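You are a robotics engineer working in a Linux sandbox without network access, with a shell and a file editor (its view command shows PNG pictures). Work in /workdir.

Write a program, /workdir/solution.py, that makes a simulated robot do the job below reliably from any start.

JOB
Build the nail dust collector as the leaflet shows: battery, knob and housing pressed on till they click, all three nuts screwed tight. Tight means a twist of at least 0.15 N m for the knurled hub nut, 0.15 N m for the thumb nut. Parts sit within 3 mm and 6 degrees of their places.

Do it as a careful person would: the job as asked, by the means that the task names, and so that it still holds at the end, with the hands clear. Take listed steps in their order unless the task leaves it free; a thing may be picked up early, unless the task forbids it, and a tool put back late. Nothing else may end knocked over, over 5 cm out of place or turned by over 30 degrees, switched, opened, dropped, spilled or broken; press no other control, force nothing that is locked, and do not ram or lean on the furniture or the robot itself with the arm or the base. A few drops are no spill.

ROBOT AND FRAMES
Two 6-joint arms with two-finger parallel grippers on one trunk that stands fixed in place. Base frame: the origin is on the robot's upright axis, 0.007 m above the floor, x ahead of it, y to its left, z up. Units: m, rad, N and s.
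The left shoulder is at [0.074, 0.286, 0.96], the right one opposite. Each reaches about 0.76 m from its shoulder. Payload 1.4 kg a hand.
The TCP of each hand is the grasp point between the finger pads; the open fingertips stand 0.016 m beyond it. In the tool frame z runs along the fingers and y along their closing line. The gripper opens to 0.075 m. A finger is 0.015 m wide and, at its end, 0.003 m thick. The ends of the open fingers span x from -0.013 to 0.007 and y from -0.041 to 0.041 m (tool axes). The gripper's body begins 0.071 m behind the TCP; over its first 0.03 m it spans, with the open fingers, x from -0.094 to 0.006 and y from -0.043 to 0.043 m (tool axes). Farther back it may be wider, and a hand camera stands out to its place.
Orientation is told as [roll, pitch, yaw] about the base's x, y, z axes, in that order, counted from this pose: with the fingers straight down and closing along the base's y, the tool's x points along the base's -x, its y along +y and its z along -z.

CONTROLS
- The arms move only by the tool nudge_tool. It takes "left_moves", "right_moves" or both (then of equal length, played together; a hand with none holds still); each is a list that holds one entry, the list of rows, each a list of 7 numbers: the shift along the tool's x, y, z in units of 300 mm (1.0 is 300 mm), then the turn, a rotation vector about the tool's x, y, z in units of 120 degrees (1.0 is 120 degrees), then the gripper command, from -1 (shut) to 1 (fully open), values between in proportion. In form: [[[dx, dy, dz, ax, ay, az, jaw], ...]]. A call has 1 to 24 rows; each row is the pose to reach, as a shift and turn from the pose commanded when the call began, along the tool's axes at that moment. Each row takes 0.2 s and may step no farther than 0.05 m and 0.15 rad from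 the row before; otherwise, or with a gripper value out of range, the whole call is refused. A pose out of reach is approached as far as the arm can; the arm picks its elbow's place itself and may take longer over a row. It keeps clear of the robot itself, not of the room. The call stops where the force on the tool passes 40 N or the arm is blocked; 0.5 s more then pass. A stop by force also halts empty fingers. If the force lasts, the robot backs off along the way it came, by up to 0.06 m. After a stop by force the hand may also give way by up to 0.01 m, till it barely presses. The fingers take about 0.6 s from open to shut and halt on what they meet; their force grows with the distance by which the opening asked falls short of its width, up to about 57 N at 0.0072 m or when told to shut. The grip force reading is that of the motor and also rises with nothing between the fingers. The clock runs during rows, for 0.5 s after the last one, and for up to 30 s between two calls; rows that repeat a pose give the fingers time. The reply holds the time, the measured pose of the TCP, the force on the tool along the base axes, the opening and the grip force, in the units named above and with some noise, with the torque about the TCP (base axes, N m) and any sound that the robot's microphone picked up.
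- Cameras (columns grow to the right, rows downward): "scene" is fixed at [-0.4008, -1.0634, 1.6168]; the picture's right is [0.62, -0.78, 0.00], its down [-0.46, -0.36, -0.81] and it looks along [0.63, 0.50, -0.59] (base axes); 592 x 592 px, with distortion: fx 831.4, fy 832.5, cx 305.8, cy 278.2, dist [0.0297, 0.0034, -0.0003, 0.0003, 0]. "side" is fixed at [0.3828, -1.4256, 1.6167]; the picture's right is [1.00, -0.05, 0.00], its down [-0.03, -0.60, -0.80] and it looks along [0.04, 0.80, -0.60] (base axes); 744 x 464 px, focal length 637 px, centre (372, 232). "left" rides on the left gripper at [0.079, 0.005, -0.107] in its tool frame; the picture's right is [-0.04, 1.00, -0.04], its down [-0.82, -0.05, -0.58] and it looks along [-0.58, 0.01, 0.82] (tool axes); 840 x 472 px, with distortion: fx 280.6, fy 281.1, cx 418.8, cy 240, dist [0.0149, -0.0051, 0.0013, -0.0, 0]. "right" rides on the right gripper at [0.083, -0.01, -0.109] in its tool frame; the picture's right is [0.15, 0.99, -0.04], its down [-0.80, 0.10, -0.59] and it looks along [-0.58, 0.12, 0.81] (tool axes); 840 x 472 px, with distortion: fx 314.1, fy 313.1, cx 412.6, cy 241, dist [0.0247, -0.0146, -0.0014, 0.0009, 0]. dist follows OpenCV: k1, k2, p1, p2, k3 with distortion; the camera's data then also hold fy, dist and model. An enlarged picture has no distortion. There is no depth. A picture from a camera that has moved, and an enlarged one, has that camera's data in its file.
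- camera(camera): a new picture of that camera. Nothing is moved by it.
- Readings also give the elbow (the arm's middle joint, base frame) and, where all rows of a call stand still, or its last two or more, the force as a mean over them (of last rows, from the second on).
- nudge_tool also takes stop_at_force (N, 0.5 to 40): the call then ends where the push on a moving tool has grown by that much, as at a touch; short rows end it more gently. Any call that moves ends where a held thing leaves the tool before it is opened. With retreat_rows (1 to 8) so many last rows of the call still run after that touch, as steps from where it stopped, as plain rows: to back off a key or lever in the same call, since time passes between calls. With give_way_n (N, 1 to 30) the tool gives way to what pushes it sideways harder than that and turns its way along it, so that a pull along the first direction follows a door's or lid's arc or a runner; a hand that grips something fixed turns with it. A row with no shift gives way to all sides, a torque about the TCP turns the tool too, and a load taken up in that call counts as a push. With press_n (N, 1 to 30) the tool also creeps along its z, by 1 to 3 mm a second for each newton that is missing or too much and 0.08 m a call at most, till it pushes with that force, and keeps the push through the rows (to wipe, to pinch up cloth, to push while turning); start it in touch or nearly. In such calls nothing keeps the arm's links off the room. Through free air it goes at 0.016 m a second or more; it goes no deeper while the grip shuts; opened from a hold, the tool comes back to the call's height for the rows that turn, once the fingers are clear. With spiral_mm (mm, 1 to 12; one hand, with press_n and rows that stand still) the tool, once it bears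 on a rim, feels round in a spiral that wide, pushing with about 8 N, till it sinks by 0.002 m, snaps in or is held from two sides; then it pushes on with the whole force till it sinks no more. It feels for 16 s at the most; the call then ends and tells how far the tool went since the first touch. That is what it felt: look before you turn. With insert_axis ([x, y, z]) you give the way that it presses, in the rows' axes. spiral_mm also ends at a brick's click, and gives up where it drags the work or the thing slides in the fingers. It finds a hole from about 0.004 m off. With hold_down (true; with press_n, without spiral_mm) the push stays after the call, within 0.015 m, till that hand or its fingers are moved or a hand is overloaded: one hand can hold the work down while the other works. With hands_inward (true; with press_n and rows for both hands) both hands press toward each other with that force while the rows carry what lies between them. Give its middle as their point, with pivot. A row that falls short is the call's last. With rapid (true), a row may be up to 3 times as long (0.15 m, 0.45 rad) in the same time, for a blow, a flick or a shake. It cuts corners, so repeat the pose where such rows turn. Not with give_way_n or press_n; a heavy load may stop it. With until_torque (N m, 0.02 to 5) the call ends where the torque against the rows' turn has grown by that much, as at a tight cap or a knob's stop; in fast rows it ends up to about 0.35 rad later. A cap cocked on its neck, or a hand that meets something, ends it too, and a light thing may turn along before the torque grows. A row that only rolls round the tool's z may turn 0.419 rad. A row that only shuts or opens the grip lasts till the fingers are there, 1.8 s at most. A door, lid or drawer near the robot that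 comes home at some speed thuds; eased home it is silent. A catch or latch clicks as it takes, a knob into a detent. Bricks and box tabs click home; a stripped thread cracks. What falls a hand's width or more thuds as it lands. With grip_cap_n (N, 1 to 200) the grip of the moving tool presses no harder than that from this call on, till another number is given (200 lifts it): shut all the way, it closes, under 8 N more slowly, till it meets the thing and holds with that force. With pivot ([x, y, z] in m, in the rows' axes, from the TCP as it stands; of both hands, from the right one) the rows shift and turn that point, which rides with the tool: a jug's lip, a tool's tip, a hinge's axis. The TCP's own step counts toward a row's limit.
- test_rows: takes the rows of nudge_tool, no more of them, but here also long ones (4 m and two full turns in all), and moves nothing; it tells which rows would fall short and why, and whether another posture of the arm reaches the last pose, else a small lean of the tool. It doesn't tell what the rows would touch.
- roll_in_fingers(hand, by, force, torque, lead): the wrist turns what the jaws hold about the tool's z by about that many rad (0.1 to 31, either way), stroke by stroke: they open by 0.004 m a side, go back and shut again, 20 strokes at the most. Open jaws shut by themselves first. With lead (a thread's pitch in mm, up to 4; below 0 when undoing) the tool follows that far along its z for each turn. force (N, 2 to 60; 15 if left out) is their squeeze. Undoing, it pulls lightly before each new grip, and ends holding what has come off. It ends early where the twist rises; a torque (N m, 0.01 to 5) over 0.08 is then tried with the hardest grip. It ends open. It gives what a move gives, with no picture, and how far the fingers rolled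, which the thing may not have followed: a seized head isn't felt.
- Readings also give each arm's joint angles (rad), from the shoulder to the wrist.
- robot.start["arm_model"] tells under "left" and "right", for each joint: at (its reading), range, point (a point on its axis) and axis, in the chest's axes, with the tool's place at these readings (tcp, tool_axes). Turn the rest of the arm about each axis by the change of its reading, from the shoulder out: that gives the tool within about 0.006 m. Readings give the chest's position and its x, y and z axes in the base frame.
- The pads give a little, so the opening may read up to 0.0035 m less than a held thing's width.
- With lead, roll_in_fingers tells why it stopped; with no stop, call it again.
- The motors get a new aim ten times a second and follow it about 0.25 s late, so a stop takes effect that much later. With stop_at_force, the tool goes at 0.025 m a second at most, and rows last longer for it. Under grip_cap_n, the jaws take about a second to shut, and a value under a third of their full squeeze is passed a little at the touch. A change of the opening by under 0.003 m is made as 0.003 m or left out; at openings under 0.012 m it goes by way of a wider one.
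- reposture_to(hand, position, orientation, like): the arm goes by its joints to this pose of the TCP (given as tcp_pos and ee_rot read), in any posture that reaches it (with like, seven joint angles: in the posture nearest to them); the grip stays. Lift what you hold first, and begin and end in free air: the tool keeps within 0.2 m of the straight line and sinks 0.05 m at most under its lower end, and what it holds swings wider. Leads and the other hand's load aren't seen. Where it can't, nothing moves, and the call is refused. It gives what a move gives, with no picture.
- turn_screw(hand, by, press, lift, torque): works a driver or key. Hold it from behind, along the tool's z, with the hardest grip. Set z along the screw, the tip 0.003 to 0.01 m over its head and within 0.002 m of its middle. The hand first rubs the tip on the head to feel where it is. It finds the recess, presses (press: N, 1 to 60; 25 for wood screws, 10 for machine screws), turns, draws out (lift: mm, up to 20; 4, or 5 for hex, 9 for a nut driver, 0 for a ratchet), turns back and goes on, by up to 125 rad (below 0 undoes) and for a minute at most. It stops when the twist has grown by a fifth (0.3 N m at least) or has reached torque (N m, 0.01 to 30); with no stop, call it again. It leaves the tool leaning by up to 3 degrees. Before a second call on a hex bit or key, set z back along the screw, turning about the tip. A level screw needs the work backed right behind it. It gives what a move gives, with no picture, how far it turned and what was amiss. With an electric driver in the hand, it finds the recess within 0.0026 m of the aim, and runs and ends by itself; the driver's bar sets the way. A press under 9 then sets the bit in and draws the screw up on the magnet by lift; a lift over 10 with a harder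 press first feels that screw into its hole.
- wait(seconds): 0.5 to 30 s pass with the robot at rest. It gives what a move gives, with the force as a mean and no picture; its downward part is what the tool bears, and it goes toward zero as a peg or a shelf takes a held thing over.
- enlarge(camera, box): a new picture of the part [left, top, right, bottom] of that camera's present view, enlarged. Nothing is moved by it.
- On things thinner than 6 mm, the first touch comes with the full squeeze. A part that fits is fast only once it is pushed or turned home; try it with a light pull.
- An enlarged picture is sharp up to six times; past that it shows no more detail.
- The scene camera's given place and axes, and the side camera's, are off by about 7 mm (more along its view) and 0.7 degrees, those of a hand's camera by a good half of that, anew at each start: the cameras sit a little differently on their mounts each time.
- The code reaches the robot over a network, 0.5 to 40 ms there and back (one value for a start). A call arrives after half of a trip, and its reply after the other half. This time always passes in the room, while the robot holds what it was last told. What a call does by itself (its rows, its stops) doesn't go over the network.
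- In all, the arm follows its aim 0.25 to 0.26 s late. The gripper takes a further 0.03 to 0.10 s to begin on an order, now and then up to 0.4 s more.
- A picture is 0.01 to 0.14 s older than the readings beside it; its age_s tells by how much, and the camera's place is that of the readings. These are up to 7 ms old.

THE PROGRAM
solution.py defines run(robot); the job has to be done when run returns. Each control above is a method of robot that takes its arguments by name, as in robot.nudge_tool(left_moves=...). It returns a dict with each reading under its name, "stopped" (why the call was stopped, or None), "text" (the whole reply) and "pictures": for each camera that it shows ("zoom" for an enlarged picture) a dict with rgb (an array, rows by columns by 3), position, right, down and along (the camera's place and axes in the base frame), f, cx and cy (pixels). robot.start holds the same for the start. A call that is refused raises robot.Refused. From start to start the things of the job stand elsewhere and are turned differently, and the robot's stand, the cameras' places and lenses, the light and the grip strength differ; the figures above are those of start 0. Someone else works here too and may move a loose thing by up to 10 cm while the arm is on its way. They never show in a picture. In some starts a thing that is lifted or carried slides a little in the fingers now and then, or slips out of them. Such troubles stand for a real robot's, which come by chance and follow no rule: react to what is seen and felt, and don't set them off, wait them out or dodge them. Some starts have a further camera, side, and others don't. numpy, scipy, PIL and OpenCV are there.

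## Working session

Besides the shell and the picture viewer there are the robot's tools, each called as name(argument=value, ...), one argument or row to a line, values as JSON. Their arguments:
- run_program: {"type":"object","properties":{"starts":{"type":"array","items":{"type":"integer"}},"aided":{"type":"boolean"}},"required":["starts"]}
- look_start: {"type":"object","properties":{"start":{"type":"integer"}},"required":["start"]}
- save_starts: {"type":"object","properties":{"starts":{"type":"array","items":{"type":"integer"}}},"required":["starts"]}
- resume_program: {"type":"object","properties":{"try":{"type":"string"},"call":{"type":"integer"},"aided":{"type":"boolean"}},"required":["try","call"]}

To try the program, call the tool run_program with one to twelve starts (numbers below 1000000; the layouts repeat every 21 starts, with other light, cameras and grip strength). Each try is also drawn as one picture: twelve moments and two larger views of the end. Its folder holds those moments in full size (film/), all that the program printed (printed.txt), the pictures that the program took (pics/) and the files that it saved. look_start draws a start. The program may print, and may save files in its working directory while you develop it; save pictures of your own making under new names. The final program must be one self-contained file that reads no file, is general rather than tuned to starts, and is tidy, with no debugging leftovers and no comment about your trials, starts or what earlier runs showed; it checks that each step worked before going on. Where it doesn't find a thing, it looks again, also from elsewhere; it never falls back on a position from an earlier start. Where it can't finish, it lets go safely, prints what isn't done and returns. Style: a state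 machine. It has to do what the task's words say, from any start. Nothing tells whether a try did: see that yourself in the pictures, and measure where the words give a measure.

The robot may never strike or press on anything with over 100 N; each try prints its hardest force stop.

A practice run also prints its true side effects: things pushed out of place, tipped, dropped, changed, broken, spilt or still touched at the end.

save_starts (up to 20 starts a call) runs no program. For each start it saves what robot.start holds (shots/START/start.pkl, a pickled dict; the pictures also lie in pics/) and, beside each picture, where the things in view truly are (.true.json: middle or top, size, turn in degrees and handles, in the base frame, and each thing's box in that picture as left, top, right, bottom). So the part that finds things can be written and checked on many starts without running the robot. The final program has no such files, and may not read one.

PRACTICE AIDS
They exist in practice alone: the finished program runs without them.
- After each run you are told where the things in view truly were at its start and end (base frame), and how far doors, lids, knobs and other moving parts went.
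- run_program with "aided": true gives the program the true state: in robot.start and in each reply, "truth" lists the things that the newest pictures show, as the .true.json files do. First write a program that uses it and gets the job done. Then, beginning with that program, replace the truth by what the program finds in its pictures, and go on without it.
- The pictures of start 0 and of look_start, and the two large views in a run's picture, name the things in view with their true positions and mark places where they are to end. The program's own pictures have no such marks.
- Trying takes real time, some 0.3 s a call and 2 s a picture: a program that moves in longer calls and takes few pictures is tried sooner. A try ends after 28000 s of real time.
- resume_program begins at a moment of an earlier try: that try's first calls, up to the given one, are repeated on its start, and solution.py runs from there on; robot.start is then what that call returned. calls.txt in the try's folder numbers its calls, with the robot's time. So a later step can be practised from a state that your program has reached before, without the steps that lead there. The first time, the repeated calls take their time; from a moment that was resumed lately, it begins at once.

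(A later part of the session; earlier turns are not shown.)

View /tmp/m.png

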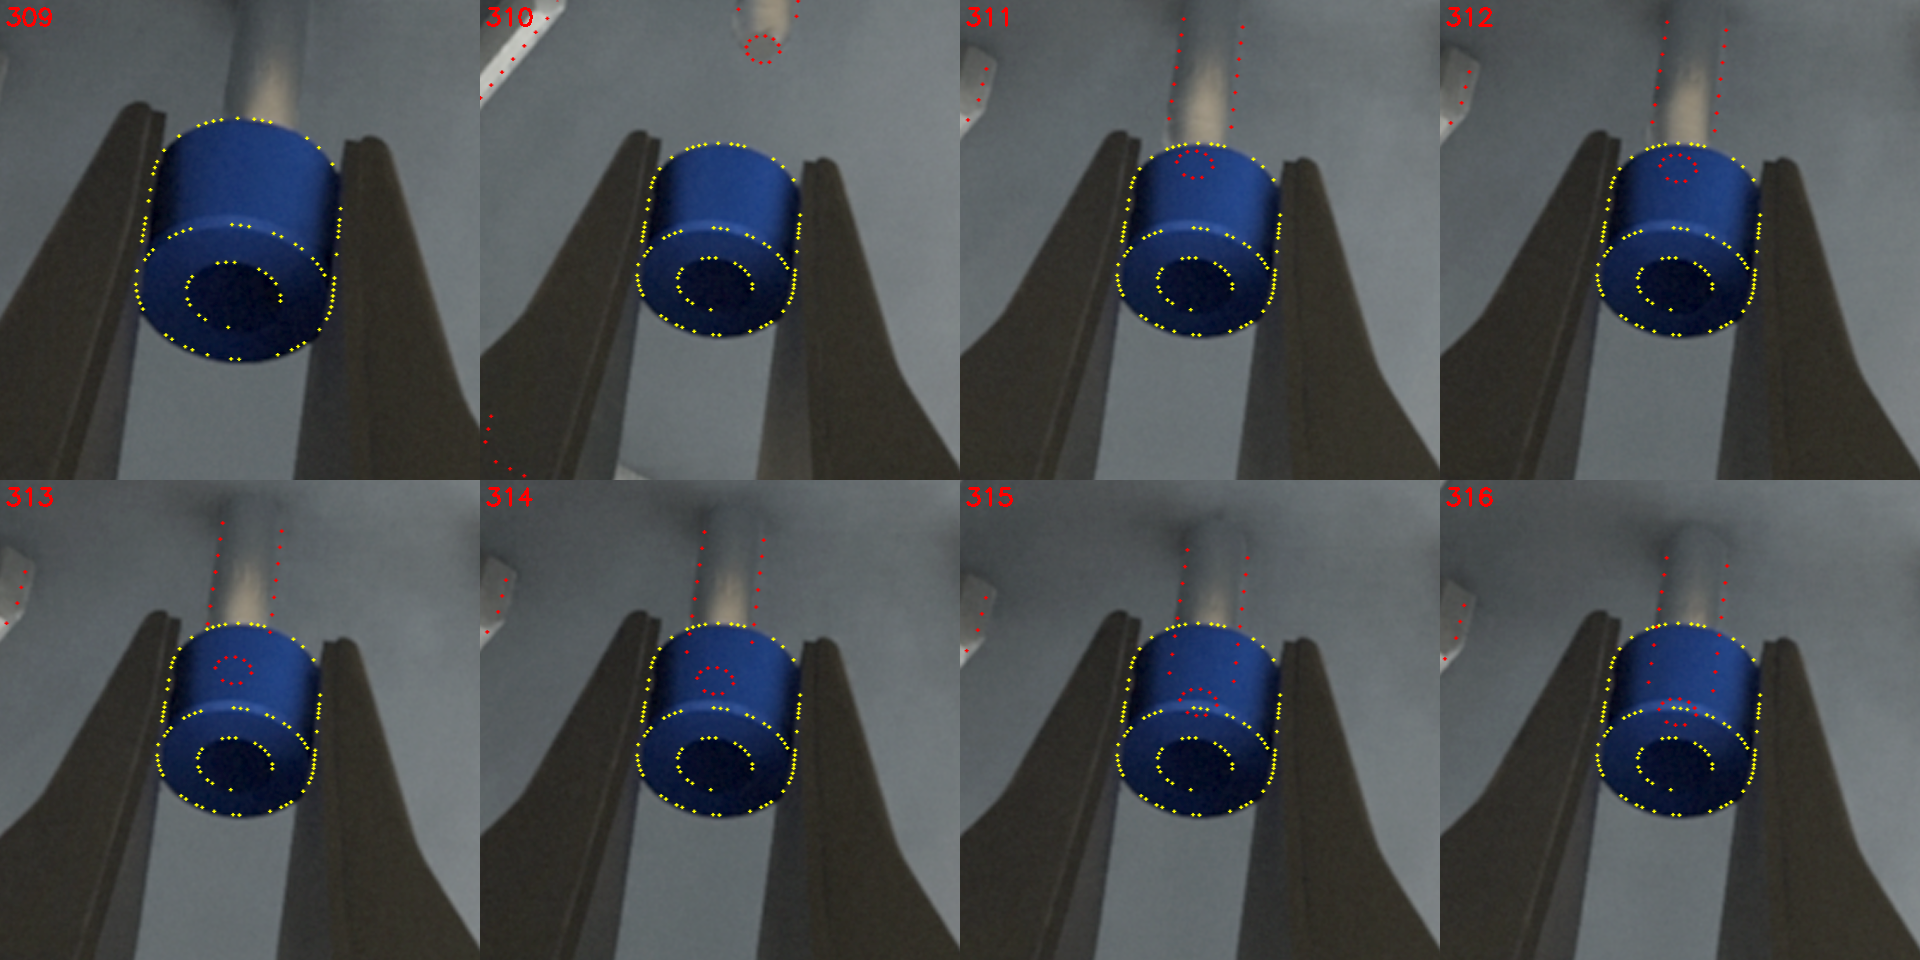

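```bash
cd /workdir && wc -l src/*.py && cat src/70_hands.py src/80_job.py
```

```text
   120 src/00_geometry.py
    43 src/10_arm.py
   163 src/20_shape.py
    27 src/22_hand.py
   119 src/25_parts.py
   224 src/30_vision.py
   102 src/40_belief.py
   140 src/45_motion.py
   152 src/50_kit.py
   174 src/55_world.py
   167 src/57_scout.py
   310 src/60_plan.py
   236 src/70_hands.py
   261 src/80_job.py
  2238 total


# ---------------------------------------------------------------- what the hands can do

# Where a hand looks over the table from: swing inwards (degrees), reach and height (m), and tilt (degrees).
PARKED = {"right": (-30, 0.18, 0.08, 15), "left": (8, 0.18, 0.08, 15)}
LOOKOUTS = [{"right": (10, 0.26, 0.1, 15), "left": (45, 0.3, 0.1, 15)},
            {"right": (-10, 0.22, 0.06, 0), "left": (40, 0.26, 0.06, 0)},
            {"right": (-25, 0.28, 0.1, 15), "left": (15, 0.28, 0.1, 15)},
            {"left": PARKED["left"], "right": (40, 0.3, 0.06, 0)},
            {"left": PARKED["left"], "right": (15, 0.44, 0.06, 10)},
            PARKED]


class Hands:
    TOUCH, FIRM, TIGHT = 6.0, 31.0, 0.25
    SOFT_SQUEEZE = 2.0 * MM

    def __init__(self, world, scout, planner):
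        self.world, self.scout, self.planner = world, scout, planner

    def travel(self, arm, T, opening=None):
        aims = arm.aims_for(self.planner.path(arm, T, opening or arm.width))
        arm.move(aims + aims[-1:] * 2, opening)

    def stand(self, arm, stance):
        swing, reach, height, tilt = stance
        swing *= arm.sign * DEG
        T = pose(arm.base + rot_z(swing) @ (reach, 0, height), hand_axes(swing, tilt * DEG))
        if not arm.load and norm(gap(T, arm.T)[:3]) > 0.03:
            self.travel(arm, T, FULL_OPENING)

    def spread_out(self, stances):
        for side, stance in stances.items():
            self.stand(getattr(self.world, side), stance)

    def make_way(self, arm):
        self.spread_out({side: stance for side, stance in PARKED.items() if side != arm.side})

    def circle(self, arm, thing):
        """Looks at a thing from three sides, which tells much about the arm and the size of the kit."""
        self.make_way(arm)
        ahead, reach = heading(thing.middle - arm.base), min(0.42, distance_from(arm, thing.middle) - 0.08)
        for height, turn in ((0.16, -0.7), (0.11, 0.7), (0.12, 0.0)):
            place = arm.base + rot_z(ahead) @ (reach, 0, thing.middle[2] + height - arm.base[2])
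            self.travel(arm, pose(place, hand_axes(ahead + turn, 0.3)))
            self.world.find_fingers(arm)
            self.world.look(arm.camera, thing)

    def watch(self, arm, thing, landmarks=()):
        """Sees where a thing and at least one of the landmarks are."""
        world, camera = self.world, arm.camera
        if landmarks:
            world.chassis.loosen(spread((0.3, 0.3, 0), (0, 0, 0.15)))
        for doubt, margin in ((1, 0.04 if landmarks else 0.02), (3, 0.07)):
            view = world.snap(camera, thing.corners(), margin)
            adrift = bool(landmarks) and not any([world.sight(camera, view, mark) for mark in landmarks])
            seen = world.sight_load(arm, view, doubt) if arm.load is thing else world.sight(camera, view, thing)
            if seen and not adrift and (arm.load is not thing or self.pinched(arm)):
                return
            arm.doubt(2)
            if not seen and arm.load is not thing:
                thing.loosen(spread(5, 6))
            if adrift:
                world.chassis.loosen(spread((15, 15, 0), (0, 0, 6)))
        world.lose(world.chassis if adrift else thing)

    @staticmethod
    def pinched(arm):
        thing = arm.load
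        return thing.shape.distance(apply(inv(thing.local), [PINCH, *(TIPS + PINCH)]) / thing.scale).min() < 1 * MM

    def still_holds(self, arm):
        """The fingers' gap tells this of a hard thing; a soft one has to be seen."""
        if arm.load.kind is not DAMPER:
            return arm.width > 0.4 * MM
        return self.world.sight_load(arm, self.world.snap(arm.camera, arm.load.corners(), 0.03), 3) and self.pinched(arm)

    def inspect(self, arm, thing, afresh):
        """Sees how a loose thing lies."""
        thing.loosen(spread((3, 3, 1), (0.5, 0.5, 2)))
        if afresh and thing.kind.small or not self.world.look(arm.camera, thing):
            if not self.scout.examine(arm.camera, thing, thing.middle, 0.015 + 0.4 * thing.shape.extent, 0.35):
                self.scout.mistaken.append((thing.kind, thing.middle))
                self.world.lose(thing)

    @staticmethod
    def depth(thing, hand):
        """How far the fingertips are below a thing's top."""
        return max(0.0, thing.corners()[:, 2].max() - apply(hand, TIPS + PINCH)[:, 2].min())

    def hover(self, move, height):
        return raised(move.hand, self.depth(move.thing, move.hand) + height)

    def grasp(self, move):
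        """Takes a thing from just above it, lifts it and sees how it sits between the fingers."""
        arm, thing, planned = move.arm, move.thing, move.thing.middle

        def hand(above=0.0):
            return shifted(move.hand, thing.middle - planned + UP * above)

        arm.go(hand(3 * MM))
        for _ in range(3):
            self.watch(arm, thing)
            miss = norm(gap(hand(), arm.T)[:2])
            arm.go(hand())
            if miss < 2.5 * MM:
                break
        if thing.kind is DAMPER:
            arm.set_gap(move.width - self.SOFT_SQUEEZE)
        else:
            arm.jaws(0.0)
        if arm.width < 0.4 * MM or abs(arm.width - move.width) > 6 * MM:
            raise Setback(f"the fingers missed the {thing.name}")
        thing.local = inv(thing.parent.T) @ shifted(move.source, thing.middle - planned)
        thing.attach(arm)
        arm.load = thing
        thing.loosen(spread((0.5, 4, 0.3), (4, 1, 4)), PINCH)
        thing.pin(inv(move.hand) @ move.source, spread((1e3, 0.5, 1e3), (1.5, 1e3, 1.5)))
        arm.rise(0.06 if thing.kind is CHASSIS else 0.03)
        thing.loosen(spread(0.3, (0.3, 2, 0.3)), PINCH)
        if not self.world.look(arm.camera, thing):
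            self.watch(arm, thing)

    def carry(self, arm, T):
        self.travel(arm, T @ inv(arm.load.local))

    @staticmethod
    def check_turn(thing, goal):
        if norm(gap(goal, thing.T)[3:]) > 9 * DEG:
            raise Setback(f"the {thing.name} has turned between the fingers")

    def touch_down(self, arm, goal):
        self.watch(arm, arm.load)
        self.check_turn(arm.load, goal)
        arm.go(raised(goal, 3 * MM) @ inv(arm.load.local))
        if arm.load.kind is DAMPER:
            return arm.go(raised(goal, -2.5 * MM) @ inv(arm.load.local))
        touch = max(self.TOUCH - 1, min(arm.force[2], self.TOUCH) + 3)
        for _ in range(20):
            if arm.force[2] > touch:
                return
            arm.rise(-3 * MM)
        raise Setback(f"nothing bears the {arm.load.name}")

    def align(self, arm, seat, edge, aside):
        """Brings the held thing over its seat, just clear of an edge at this height."""
        thing, above = arm.load, edge + 3 * MM
        for slack in np.linspace(0.9, 1.8, 8) * MM * (2 if seat.fixing == RAM else 1):
            if arm.force[2] > self.TOUCH:
                arm.relax(3 * MM)
                above += 2 * MM
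            self.watch(arm, thing, seat.landmarks)
            goal = shifted(seat.nearest(thing.T, above), aside)
            self.check_turn(thing, goal)
            miss = gap(goal, thing.T)
            if norm(miss[:2]) < slack and abs(miss[2]) < 2 * MM and norm(miss[3:]) * max(0.05, thing.shape.extent) < slack:
                return
            far = norm(miss[:2]) + norm(miss[3:]) * thing.shape.extent > 8 * MM
            arm.go(raised(goal, 8 * MM * far) @ inv(thing.local), 1.0 if norm(miss[:3]) > 3 * MM else 0.7)
        raise Setback(f"the {thing.name} could not be lined up")

    def sink(self, arm, seat, step, steer, aside=0.0):
        """Moves the held thing down into its seat by a step, and somewhat towards its middle."""
        thing, most = arm.load, spread(1.5, 1.5)
        goal = shifted(seat.nearest(thing.T, seat.misfit(thing)[1]), aside)
        hand = nudged(thing.T, np.clip(gap(goal, thing.T) * steer, -most, most)) @ inv(thing.local)
        arm.go(raised(hand, -step), pace=0.003)
        self.watch(arm, thing, seat.landmarks)

    def lower(self, arm, seat):
        """Slides the held thing into its seat as far as it goes easily. Where it catches, it is lifted and tried a little aside."""
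        thing, touches, touching, aside, soft = arm.load, 0, False, 0.0, seat.kind is DAMPER
        rim, bottom = (seat.mouth - 5.5 * MM, seat.mouth - 7 * MM) if soft else (seat.mouth - 2.3 * MM, 1 * MM)
        enough = rim if soft or seat.fixing in (CLICK, THREAD) else seat.proud
        self.align(arm, seat, seat.mouth, aside)
        for _ in range(36):
            above, grip = seat.misfit(thing)[1], thing.seen_from(arm.camera)
            touches += touching
            if above < bottom or touches > 8 or touching and above < enough:
                break
            if touching:
                aside = rot_z(touches * 2.4)[:, 0] * min(touches - 1, 4) * (0.7 if soft else 0.35 if above > rim else 0.2) * MM
                arm.rise(max(0.0, arm.reading[2, 3] - arm.aim[2, 3]) + 2 * MM)
                self.align(arm, seat, seat.mouth if above > rim else above, aside)
            else:
                careful = seat.fixing != RAM and (above > rim or seat.fixing or soft)
                self.sink(arm, seat, min(3 * MM if careful else 6 * MM, above - bottom + 1.2 * MM), 0.6, aside)
            slid = np.any(np.abs(gap(thing.seen_from(arm.camera), grip)) > spread(0.8, 3))
            touching = arm.force[2] > (0.6 if soft else 1) * self.TOUCH or slid
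        if seat.misfit(thing)[1] > enough:
            raise Setback(f"the {thing.name} did not go into its seat")

    def press(self, arm, seat):
        for _ in range(18):
            if arm.clicked or arm.force[2] > self.FIRM:
                break
            self.sink(arm, seat, 2.5 * MM, np.repeat([0.0, 0.6 * (seat.fixing == CLICK)], 3))
        arm.relax()
        if not arm.clicked:
            raise Setback(f"no click was heard under the {arm.load.name}")

    def let_go(self, arm, bearer):
        thing = arm.load
        if arm.force[2] > 4:
            arm.relax()
        arm.jaws(arm.width + RELEASE_GAP + 1 * MM)
        thing.attach(bearer)
        arm.load = None
        thing.loosen(spread((2, 2, 4), 3))
        arm.rise(self.depth(thing, arm.T) + 0.012, 0.008)
        arm.move([arm.aim])

    def twist(self, arm, seat, holds):
        """Gives a nut one stroke. Tells how far the hand turned, and whether the twist stopped it."""
        nut, opening = seat.thing, arm.opening
        for _ in range(4):
            nut.loosen(spread((0, 0, 0.7), 0))
            self.watch(arm, nut, seat.landmarks)
            hands = seat.pose(seat.misfit(nut)[1]) @ holds
            miss = norm(gap(hands[0], arm.T)[:2])
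            arm.go(hands[0])
            if miss < 2 * MM:
                break
        aims = arm.aims_for(inverse(arm.base, hands))
        arm.jaws(0.0)
        if abs(arm.width - nut.kind.grips[0][1] * nut.scale) > 4 * MM:
            raise Setback(f"the fingers missed the {nut.name}")
        stopped = arm.play([raised(aim, -1.5 * MM) for aim in aims[1:]], until_torque=self.TIGHT)
        arm.jaws(opening)
        if stopped:
            arm.aim = arm.reading
        reached = int(np.argmin([norm(gap(aim, arm.reading)[3:]) for aim in aims]))
        arm.move([raised(aim, 2 * MM) for aim in aims[reached::-1] + aims[:1]])
        self.world.chassis.loosen(spread((1, 1, 0), (0, 0, 3 if stopped else 0.5)))
        return reached * norm(gap(holds[0], holds[1])[3:]), bool(stopped)


# ---------------------------------------------------------------- the job as a state machine

State = enum.Enum("State", "SURVEY SEARCH CHOOSE APPROACH GRASP CARRY SET_DOWN INSERT PRESS RELEASE CHECK SCREW RECOVER FINISH END")


class Job:
    """Each state is the method of that name. It gives the next state, or raises a Setback."""
    MOST_SETBACKS, MOST_MOVES = 9, 18

    def __init__(self, robot):
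        self.world = world = World(robot)
        self.scout, self.planner = Scout(world), Planner(world)
        self.hands = Hands(world, self.scout, self.planner)
        self.seats = leaflet_steps(*(world.all(kind)[0] for kind in (CHASSIS, MOTOR, IMPELLER, HOUSING, GRILLE)))
        self.arm, self.errand, self.move = world.right, None, NO_MOVE
        self.berth, self.berthed, self.fumbles, self.picked = None, False, 0, NO_MOVE
        self.setbacks, self.moves = collections.Counter(), collections.Counter()

    def run(self):
        state = State.SURVEY
        while state is not State.END:
            try:
                state = getattr(self, state.name.lower())()
            except Exception as trouble:
                print(f"{state.name}: {trouble}")
                self.setbacks[self.seat] += 1
                patient = self.setbacks[self.seat] < self.MOST_SETBACKS
                state = State.END if state is State.FINISH else State.RECOVER if patient else State.FINISH
        undone = [f"{seat.kind.name} {seat.fixing or 'put in place'}" for seat in self.seats if not seat.done]
        print("Not done: " + "; ".join(undone) + "." if undone else "The dust collector is built.")

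    @property
    def seat(self):
        return next((seat for seat in self.seats if not seat.done), None)

    @property
    def missing(self):
        return [thing for thing in self.world.things if not thing.known and thing.kind is not LEAFLET]

    def scan(self):
        return self.scout.scan([arm.camera for arm in self.world.arms] + self.world.fixed)

    def look_about(self):
        for stances in LOOKOUTS:
            if self.missing:
                self.hands.spread_out(stances)
                self.scan()

    def survey(self):
        """Finds the parts and the boards."""
        world, hands = self.world, self.hands
        hands.spread_out(PARKED)
        for arm in world.arms:
            world.find_fingers(arm)
        self.scan()
        if not world.chassis.known:
            self.look_about()
        if not world.chassis.known:
            raise Setback("the chassis was not found")
        hands.circle(self.planner.nearest_arm(world.chassis), world.chassis)
        self.look_about()
        hands.spread_out(PARKED)
        self.scout.map_table(self.scan())
        for thing in [world.chassis, *world.loose()]:
            world.rest(thing)
        return State.CHOOSE

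    def search(self):
        """Finds again what was moved or dropped."""
        self.scan()
        self.look_about()
        if self.missing:
            self.scout.mistaken.clear()
        return State.CHOOSE

    def choose(self):
        """Decides what is to be moved next."""
        world, planner, seat = self.world, self.planner, self.seat
        if seat is None or self.moves[seat] > self.MOST_MOVES:
            return State.FINISH
        if not world.chassis.known:
            raise Setback("the chassis was not found")
        if seat.thing:
            return State.SCREW
        if not self.berthed and self.berth is None:
            self.berth = planner.berth()
            self.berthed = self.berth is None
        for self.errand in self.errands():
            self.move = self.errand()
            if self.move:
                self.moves[seat] += 1
                return State.CARRY if self.move.arm.load else State.APPROACH
        raise Setback(f"no {seat.kind.name} is in sight and in reach")

    def errands(self):
        """Planners of the moves that would help now, the most urgent first."""
        world, planner, seat, held = self.world, self.planner, self.seat, self.arm.load

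        def bringing(thing):
            return lambda: planner.bring(thing, seat)

        def aside(thing):
            own = next((other for other in self.seats
                        if other.kind is thing.kind and not other.done and other.host not in world.loose()), None)
            return lambda: own and planner.relay(thing, own) or planner.relay(thing, None)

        def berthing():
            return planner.direct(world.chassis, self.berth[None])

        def clearing(thing, errand, depth):
            for other in planner.hindrances(thing, errand):
                yield from clearing(other, aside(other), depth - 1) if depth else [aside(other)]

        if held is world.chassis:
            yield berthing
        elif held:
            due = held.kind is seat.kind and self.berthed and self.fumbles < 2
            yield bringing(held) if due else aside(held)
        if held:
            yield lambda: self.picked
        if not self.berthed:
            planner.reserved = [world.chassis.body(self.berth)]
            yield from [aside(thing) for thing in planner.in_the_way(CHASSIS)] or [berthing]
            self.berthed = True
        planner.reserved = reserved = [world.all(HOUSING)[0].body(raised(other.pose(), 0.015)) for other in self.seats
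                                       if other.kind is HOUSING and not other.done]
        if seat.kind is HOUSING and self.moves[seat] < 4:
            yield from map(aside, planner.in_the_way(HOUSING))
        wanted = sorted((thing for thing in world.loose() if thing.kind is seat.kind),
                        key=lambda thing: norm(thing.middle - seat.pose()[:3, 3]))
        yield from map(bringing, wanted)
        for depth, thing in itertools.product((0, 1), wanted):
            planner.reserved = reserved
            yield from clearing(thing, bringing(thing), depth)

    def replan(self):
        self.move = self.errand()
        if not self.move:
            raise Setback("no way to go on with this part")

    def approach(self):
        """Comes down over the part in stages, and plans the grip anew from each closer look."""
        thing = self.move.thing
        for stage in range(5):
            self.arm, hover = self.move.arm, self.hands.hover(self.move, 0.02 if stage else 0.06)
            miss = gap(hover, self.arm.T)
            if stage > 1 and norm(miss[:2]) < 5 * MM and norm(miss[3:]) < 8 * DEG:
                return State.GRASP
            self.hands.make_way(self.arm)
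            self.hands.travel(self.arm, hover, min(FULL_OPENING, self.move.width + PICK_GAP))
            if stage < 4:
                self.hands.inspect(self.arm, thing, afresh=stage == 0)
                if thing.kind is self.seat.kind and self.seat.fixing in (None, THREAD) and self.seat.holds(thing):
                    return State.CHECK
                self.replan()
        return State.GRASP

    def grasp(self):
        self.fumbles, self.picked = 0, self.move._replace(goal=raised(self.move.source, 3 * MM), seat=None)
        self.hands.grasp(self.move)
        self.replan()
        return State.CARRY

    def carry(self):
        seat = self.move.seat
        self.hands.carry(self.arm, raised(self.move.goal, seat.mouth + 0.018 if seat else 0.018))
        return State.INSERT if seat else State.SET_DOWN

    def set_down(self):
        thing = self.arm.load
        self.hands.touch_down(self.arm, self.move.goal)
        self.hands.let_go(self.arm, self.world.table)
        self.berthed |= thing is self.world.chassis
        self.hands.inspect(self.arm, thing, afresh=lean(thing.T) > 8 * DEG)
        self.world.rest(thing)
        return State.CHOOSE

    def insert(self):
        self.arm.clicked = False
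        self.hands.lower(self.arm, self.seat)
        return State.PRESS if self.seat.fixing in (CLICK, RAM) else State.RELEASE

    def press(self):
        seat = self.seat
        self.hands.press(self.arm, seat)
        seat.done = seat.fixing == RAM
        return State.CHOOSE if seat.done else State.RELEASE

    def release(self):
        """Lets go of a part in its seat, and sees where it has come to rest."""
        seat, thing = self.seat, self.arm.load
        self.hands.let_go(self.arm, seat.host)
        if thing.kind is DAMPER:
            thing.put(seat.host, seat.nearest(thing.T), spread((1, 1, 4), 2))
        self.hands.watch(self.arm, thing, seat.landmarks)
        return State.CHECK

    def check(self):
        seat, thing = self.seat, self.move.thing
        if not seat.holds(thing):
            raise Setback(f"the {thing.name} does not sit in its place")
        thing.attach(seat.host)
        thing.pin(inv(seat.host.T) @ seat.nearest(thing.T), spread((0.3, 0.3, 1e3 if seat.fixing == THREAD else 1), 0.4))
        thing.seat, seat.thing, seat.done = seat, thing, seat.fixing != THREAD
        if thing.kind is HOUSING and self.arm.clicked:
            self.seat.done = True
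        return State.CHOOSE

    def screw(self):
        """Turns the nut stroke by stroke, till it is down and a new grip cannot turn it further."""
        seat, nut = self.seat, self.seat.thing
        self.arm, holds = self.planner.stroke(seat)
        self.hands.make_way(self.arm)
        self.hands.travel(self.arm, seat.pose(seat.mouth + 0.015) @ holds[0], nut.kind.grips[0][1] + 0.012)
        turns, stops = 0.0, 0
        while turns < 16 and stops < 6:
            angle, stopped = self.hands.twist(self.arm, seat, holds)
            turns, stops = turns + angle / (2 * math.pi), (stops + 1) * stopped
            if stops > 1 and angle < 40 * DEG and seat.misfit(nut)[1] < 2 * MM:
                seat.done = True
                self.arm.rise(0.03)
                return State.CHOOSE
        raise Setback(f"the {nut.name} does not come tight")

    def recover(self):
        """Gets the hand clear, and notes whether it still holds its part."""
        arm = self.arm
        reply = self.world.robot.wait(seconds=0.5)
        for each in self.world.arms:
            each.read(reply)
        if arm.load:
            self.fumbles += 1
            arm.load.known = self.hands.still_holds(arm)
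            if not arm.load.known:
                arm.load.attach(self.world.table)
                arm.load = None
        arm.relax()
        if not arm.load:
            arm.jaws(max(arm.opening, arm.width + RELEASE_GAP))
        height = min(arm.T[2, 3] + (0.035 if arm.load else 0.07), self.world.table.T[2, 3] + 0.2)
        arm.move(arm.aims_for([lifted(arm, arm.true_q, height)]), pace=0.008)
        arm.aim = arm.reading
        return State.SURVEY if not self.world.boards else State.SEARCH if self.missing else State.CHOOSE

    def finish(self):
        """Puts back what is still held, and takes the hands away."""
        if self.arm.load:
            self.move = self.picked
            self.arm.rise(0.03)
            self.carry()
            self.hands.touch_down(self.arm, self.move.goal)
            self.hands.let_go(self.arm, self.world.table)
        self.arm.jaws(self.arm.width + RELEASE_GAP)
        self.hands.spread_out(PARKED)
        return State.END


def run(robot):
    Job(robot).run()
```

```bash
cd /workdir && cat src/45_motion.py src/50_kit.py
```

```text
# ---------------------------------------------------------------- moving an arm

class Setback(Exception):
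    """A step did not go as planned."""


class Arm(Posed):
    """An arm's readings and commands. T is where its tool is believed to be in truth."""
    OFFSET = np.array([20, 20, 20, 25, 25, 50]) * 1e-3
    SLACK = np.array([2.5, 1.2, 1.5, 4, 4, 6]) * 1e-3
    SAG = np.array([3, 4, 12]) * 1e-3
    SLACK_TRAVEL = np.array([0.01, 0.1, 0.1, 0.05, 0.02, 0.02])

    def __init__(self, robot, belief, side):
        self.robot, self.belief, self.side = robot, belief, side
        self.sign = 1 if side == "right" else -1
        chest, model = np.array(robot.start["chest position"]), robot.start["arm_model"][side]
        self.base = chest + (0.06, -0.3 * self.sign, 0.0)
        self.faults = np.zeros(15)
        self.states = belief.enlist(self, np.concatenate([self.OFFSET, self.SLACK, self.SAG]))
        self.q, self.force, self.opening, self.load, self.clicked = None, np.zeros(3), FULL_OPENING, None, False
        self.read(robot.start)
        U, _, V = np.linalg.svd(np.array(model["tool_axes"]).T)
        self.note(pose(chest + model["tcp"], U @ V))
        self.aim = self.reading
        self.camera = Camera(belief, side, robot.start["pictures"][side], self)

    def read(self, reply):
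        roll, pitch, yaw = reply[self.side + "_ee_rot"]
        self.note(pose(reply[self.side + "_tcp_pos"], rot_z(yaw) @ rot_y(pitch) @ rot_x(roll) @ rot_y(math.pi)))
        self.width = reply[self.side + "_gripper_width"]
        self.clicked |= any(sound in str(reply.get("heard")) for sound in ("snap", "click"))
        before, self.force = self.force, np.array(reply[self.side + "_contact_force"])
        self.doubt(max(0.0, norm(self.force - before) - 3) / 4)

    def doubt(self, times):
        """The joints may have given way by so many times their slack."""
        slack = self.states[6:12]
        self.belief.P[slack, slack] += (times * self.SLACK) ** 2

    def note(self, reading):
        """Takes a new reading of the tool's pose. What was known of the joints' slack fades as they move."""
        q = inverse(self.base, reading)
        if self.q is not None:
            moved = np.abs(q - self.q)
            kept = np.exp(-(moved + 0.1 * moved.max()) / self.SLACK_TRAVEL)
            slack, P = self.states[6:12], self.belief.P
            self.faults[6:12] *= kept
            P[slack] *= kept[:, None]
            P[:, slack] *= kept
            P[slack, slack] += (1 - kept ** 2) * self.SLACK ** 2
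        self.reading, self.q = reading, q
        self.effect = self.fault_effect(q)
        self.correct(0.0)

    def fault_effect(self, q):
        """How offsets, slack and sag under the arm's own weight add to the joint angles."""
        _, points, axes = forward(self.base, q)
        middles = [(points[1] + points[2]) / 2, (points[2] + points[3]) / 2, points[4] + 0.04 * axes[5]]
        weights = [-14.4 * UP, -9.6 * UP, -14.4 * UP]
        effect = np.hstack([np.eye(6), np.eye(6), np.zeros((6, 3))])
        for i in range(3):
            effect[i + 1, 12 + i] = np.cross(middles[i:] - points[i + 1], weights[i:]).sum(0) @ axes[1]
        return effect

    def correct(self, change):
        self.faults += change
        self.true_q = self.q + self.effect @ self.faults
        self.T = forward(self.base, self.true_q)[0]

    def jacobian(self):
        T, points, axes = forward(self.base, self.true_q)
        J = np.zeros((6, Belief.SIZE))
        J[:, self.states] = np.vstack([np.cross(axes, T[:3, 3] - points).T, axes.T]) @ self.effect
        return J

    def within_reach(self, T):
        q = inverse(self.base, T)
        return T if leeway(q) > 0 else forward(self.base, np.clip(q, JOINT_LOW, JOINT_HIGH))[0]

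    def aims_for(self, postures):
        """The commands that lead the arm, which is now in free air, through these true joint angles."""
        lag = inverse(self.base, self.aim) - self.q
        return [forward(self.base, q + lag - self.fault_effect(q) @ self.faults)[0] for q in postures]

    def play(self, aims, opening=None, pace=0.045, **options):
        """Commands these poses one after the other, by pace (m) a row. Tells why it was stopped, if it was."""
        self.opening = self.opening if opening is None else min(opening, FULL_OPENING)
        aims = dense([self.aim] + [self.within_reach(aim) for aim in aims], pace)
        for first in range(0, len(aims), 18):
            steps = [inv(self.aim) @ aim for aim in aims[first:first + 18]]
            rows = [[*(S[:3, 3] / 0.3), *(rot_log(S[:3, :3]) / (120 * DEG)), 2 * self.opening / FULL_OPENING - 1]
                    for S in steps]
            reply = self.robot.nudge_tool(**{self.side + "_moves": [np.array(rows).tolist()]}, **options)
            self.read(reply)
            self.aim = self.reading if reply["stopped"] else aims[first + len(steps) - 1]
            if reply["stopped"]:
                return reply["stopped"]
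        return None

    def move(self, aims, opening=None, pace=0.045):
        stopped = self.play(aims, opening, pace)
        if stopped:
            raise Setback(f"the {self.side} arm was stopped: {stopped}")

    def rise(self, dz, pace=0.015):
        self.move([raised(self.aim, dz)], pace=pace)

    def relax(self, dz=0.0):
        """Ends whatever push the tool gives, and rises by so much."""
        self.move([raised(self.reading, dz)] * 2, pace=0.006)

    def go(self, T, gain=1.0, pace=0.01):
        """Moves the tool straight towards a true pose, and lets it come to rest."""
        self.move([nudged(self.aim, gap(T, self.T) * gain)] * 3, pace=pace)

    def jaws(self, opening):
        if self.play([self.aim] * (3 if opening else 1), opening):
            self.play([self.aim] * 2, opening)

    def set_gap(self, opening):
        """Closes the fingers to just this opening. They may overshoot, and then need time or a new run-up."""
        for attempt in range(4):
            if attempt:
                self.jaws(opening + (6 + attempt) * MM)
            settled = any(not self.play([self.aim] * 12, opening) for _ in range(4))
            if settled and -0.3 * MM < self.width - opening < 0.9 * MM:
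                return


def dense(poses, pace=0.045):
    """The poses after the first, with as many between them as the rows' limits need."""
    rows = []
    for A, B in zip(poses, poses[1:]):
        d = gap(B, A)
        count = int(max(norm(d[:3]) / pace, norm(d[3:]) / 0.145)) + 1
        rows += [nudged(A, d * (k + 1) / count) for k in range(count)]
    return rows


# ---------------------------------------------------------------- the parts, how they are held and where they go

ROUND = 24
CLICK, RAM, THREAD = "pressed on till it clicks", "used crosswise to press the housing home", "screwed tight"


class Kind:
    """turns: how often it looks the same in a full turn. grips: (point in mm, width in mm, yaws in degrees)."""

    def __init__(self, name, shape, colour, turns, grips, count=1, flips=False):
        self.name, self.shape, self.colour, self.turns, self.count = name, shape, colour, turns, count
        self.grips = [(np.array(point) * MM, width * MM, yaw * DEG) for point, width, yaws in grips for yaw in yaws]
        self.flip = pose(2 * shape.middle, rot_x(math.pi)) if flips else None
        self.small = shape.extent < 0.04
        self.least_score = 0.5 if self.small else 0.4

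    def attitudes(self):
        """The ways in which it may lie about."""
        step = (30 if self.turns == ROUND else 10 if self.small else 6) * DEG
        if not self.grips:
            return [rot_z(yaw * DEG) for yaw in range(-120, -59, 3)]
        ways = [(np.eye(3), self.turns)]
        if self.turns == ROUND:
            ways += [(rot_y(90 * DEG), 1 if self.flip is None else 2), (rot_y(35 * DEG), 1)]
        elif self.small:
            ways += [(rot_y(90 * DEG) @ rot_z(k * math.pi / 8), 1) for k in range(8)]
        return [rot_z(yaw) @ R for R, turns in ways for yaw in np.arange(0, 2 * math.pi / turns - 1e-6, step)]


CHASSIS = Kind("chassis", chassis_shape(), GREY, 1, [((68, y, 22), 54, (90, 270)) for y in (-40, 0, 40)])
KNOB = Kind("knob", knob_shape(), PINK, ROUND, [((0, 0, 9.5), 22, [0])])
BATTERY = Kind("battery", battery_shape(), GREEN, 2, [((0, 0, 29), 46, [0]), ((0, 0, 29), 34, [90])])
DAMPER = Kind("damper", ring_shape(7, 11, BLUE), BLUE, ROUND, [((0, 0, 8.5), 14, [0])], 4, True)
MOTOR = Kind("motor", motor_shape(), BLACK, 4, [((0, 0, 12.5), 34, range(0, 90, 15))])
IMPELLER = Kind("impeller", impeller_shape(), GREEN, 6, [((0, 0, 17.5), 32, range(0, 60, 15))])
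HUB_NUT = Kind("hub nut", ring_shape(10.8, 12, BRASS), BRASS, ROUND, [((0, 0, 9.5), 22, [0])], 1, True)
HOUSING = Kind("housing", housing_shape(), GREY, 2, [((58, y, 50), 8, (90, 270)) for y in (0, -25, 25)]
               + [((x, 58, 50), 8, (0, 180)) for x in (-30, 30)])
FILTER = Kind("filter", filter_shape(), BLACK, 2, [((35, 0, 18), 3, (90, 270)), ((35, 0, 18), 32, (0, 180))])
GRILLE = Kind("grille", grille_shape(), PINK, 2, [((0, 0, 12.5), 12, [90]), ((0, 0, 12.5), 60, [0])])
THUMB_NUT = Kind("thumb nut", ring_shape(11.3, 13, BLACK), BLACK, ROUND, [((0, 0, 9.5), 23, [0])], 2, True)
LEAFLET = Kind("leaflet", leaflet_shape(), PAPER, 1, [])
KIT = [IMPELLER, GRILLE, FILTER, MOTOR, CHASSIS, LEAFLET, HOUSING, BATTERY, KNOB, HUB_NUT, DAMPER, THUMB_NUT]


def turned(T, count):
    return np.array([T @ pose(R=rot_z(2 * math.pi * k / count)) for k in range(count)])


class Thing(Frame):
    def __init__(self, belief, kind):
        super().__init__(belief, None, np.eye(4), np.zeros(6))
        self.kind, self.name, self.shape = kind, kind.name, kind.shape
        self.known, self.seat, self.score, self.scaled = False, None, 1.0, kind is not LEAFLET

    @property
    def scale(self):
        return self.belief.scale if self.scaled else 1.0

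    @property
    def middle(self):
        return apply(self.T, self.shape.middle * self.scale)

    @property
    def toppled(self):
        return self.kind.small and lean(self.T) > 45 * DEG

    @property
    def upper_side(self):
        """Which side is up while it is toppled, as a turn about its own axis."""
        yaw = heading(self.T[2])
        return rot_z(yaw if self.kind.turns == ROUND else yaw - wrap(yaw, math.pi / 2))

    def corners(self, T=None):
        return apply(self.T if T is None else T, self.shape.corners * self.scale)

    def body(self, T=None):
        return self.shape, self.scale, self.T if T is None else T


class Board(Frame):
    THICKNESS = 8 * MM
    known = True

    def __init__(self, belief, side):
        super().__init__(belief, None, np.eye(4), np.zeros(6))
        self.half, self.shape = side / 2, Shape(15)
        self.shape.box(span(self.half / MM), span(self.half / MM), (0, self.THICKNESS / MM), SLATE)
        self.shape.done()

    def lay(self, table, landmark, local):
        """Puts it on the table, as well known as the landmark beside it."""
        self.put(landmark, table.T @ local, spread((2, 2, 30), (10, 10, 1)))
        self.attach(table)
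        self.pin(local, spread((1e4, 1e4, 0.1), (0.02, 0.02, 1e3)))

    def body(self):
        return self.shape, 1.0, self.T


class Seat:
    """Where a part goes on its host (mm), how far it slides in (mm), and how it is made fast."""

    def __init__(self, kind, landmarks, place, depth, fixing=None, turns=None, yaw=0.0):
        self.kind, self.landmarks, self.host, self.fixing = kind, landmarks, landmarks[0], fixing
        self.place, self.depth, self.turns, self.yaw = np.array(place) * MM, depth * MM, turns or kind.turns, yaw
        self.thing, self.done = None, False

    def pose(self, above=0.0):
        return self.host.T @ pose(self.place * self.host.scale + UP * above, rot_z(self.yaw))

    @property
    def mouth(self):
        return self.depth * self.host.scale

    def nearest(self, T, above=0.0):
        """The pose over this seat that is the least turned from T."""
        own = self.pose(above)
        yaw = heading((inv(own) @ T)[:3, 0])
        return own @ pose(R=rot_z(yaw if self.turns == ROUND else yaw - wrap(yaw, 2 * math.pi / self.turns)))

    def misfit(self, thing):
        """How far a thing is beside and above this seat, and how far it is turned from it."""
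        d = inv(self.nearest(thing.T)) @ thing.T
        return norm(d[:2, 3]), d[2, 3], norm(rot_log(d[:3, :3]))

    @property
    def proud(self):
        """How high a thing may seem to rest here: a nut on its thread, the housing on its clips."""
        return self.mouth - 1.5 * MM if self.fixing == THREAD else 6 * MM if self.kind is HOUSING else 4 * MM

    def holds(self, thing):
        beside, above, turn = self.misfit(thing)
        return beside < 4 * MM and turn < 8 * DEG and above + 0.5 * turn * thing.shape.extent < self.proud


def leaflet_steps(chassis, motor, impeller, housing, grille):
    """The housing clicks only under a push on its middle, so the grille serves as a bar across its rim."""
    posts = [(FAN_X + x, y, PLATE_TOP) for x in span(POST) for y in span(POST)]
    return [Seat(KNOB, [chassis], (*KNOB_SHAFT, 34), 10, CLICK),
            Seat(BATTERY, [chassis], (*BAY, BAY_FLOOR), POD_TOP - BAY_FLOOR, CLICK),
            *[Seat(DAMPER, [chassis], post, 22) for post in posts],
            Seat(MOTOR, [chassis], (FAN_X, 0, 23), 11),
            Seat(IMPELLER, [motor, chassis], (0, 0, 18), 29, turns=ROUND),
            Seat(HUB_NUT, [motor, impeller, chassis], (0, 0, 36), 11, THREAD),
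            Seat(HOUSING, [chassis], (FAN_X, 0, PLATE_TOP), 10),
            Seat(GRILLE, [housing, chassis], (0, 0, 72), 18, RAM, yaw=90 * DEG),
            Seat(FILTER, [housing, chassis], (0, 0, 62), 10),
            Seat(GRILLE, [housing, chassis], (0, 0, 72), 18),
            *[Seat(THUMB_NUT, [housing, grille, chassis], (0, y, 76), 14, THREAD) for y in span(STUD_Y)]]
```

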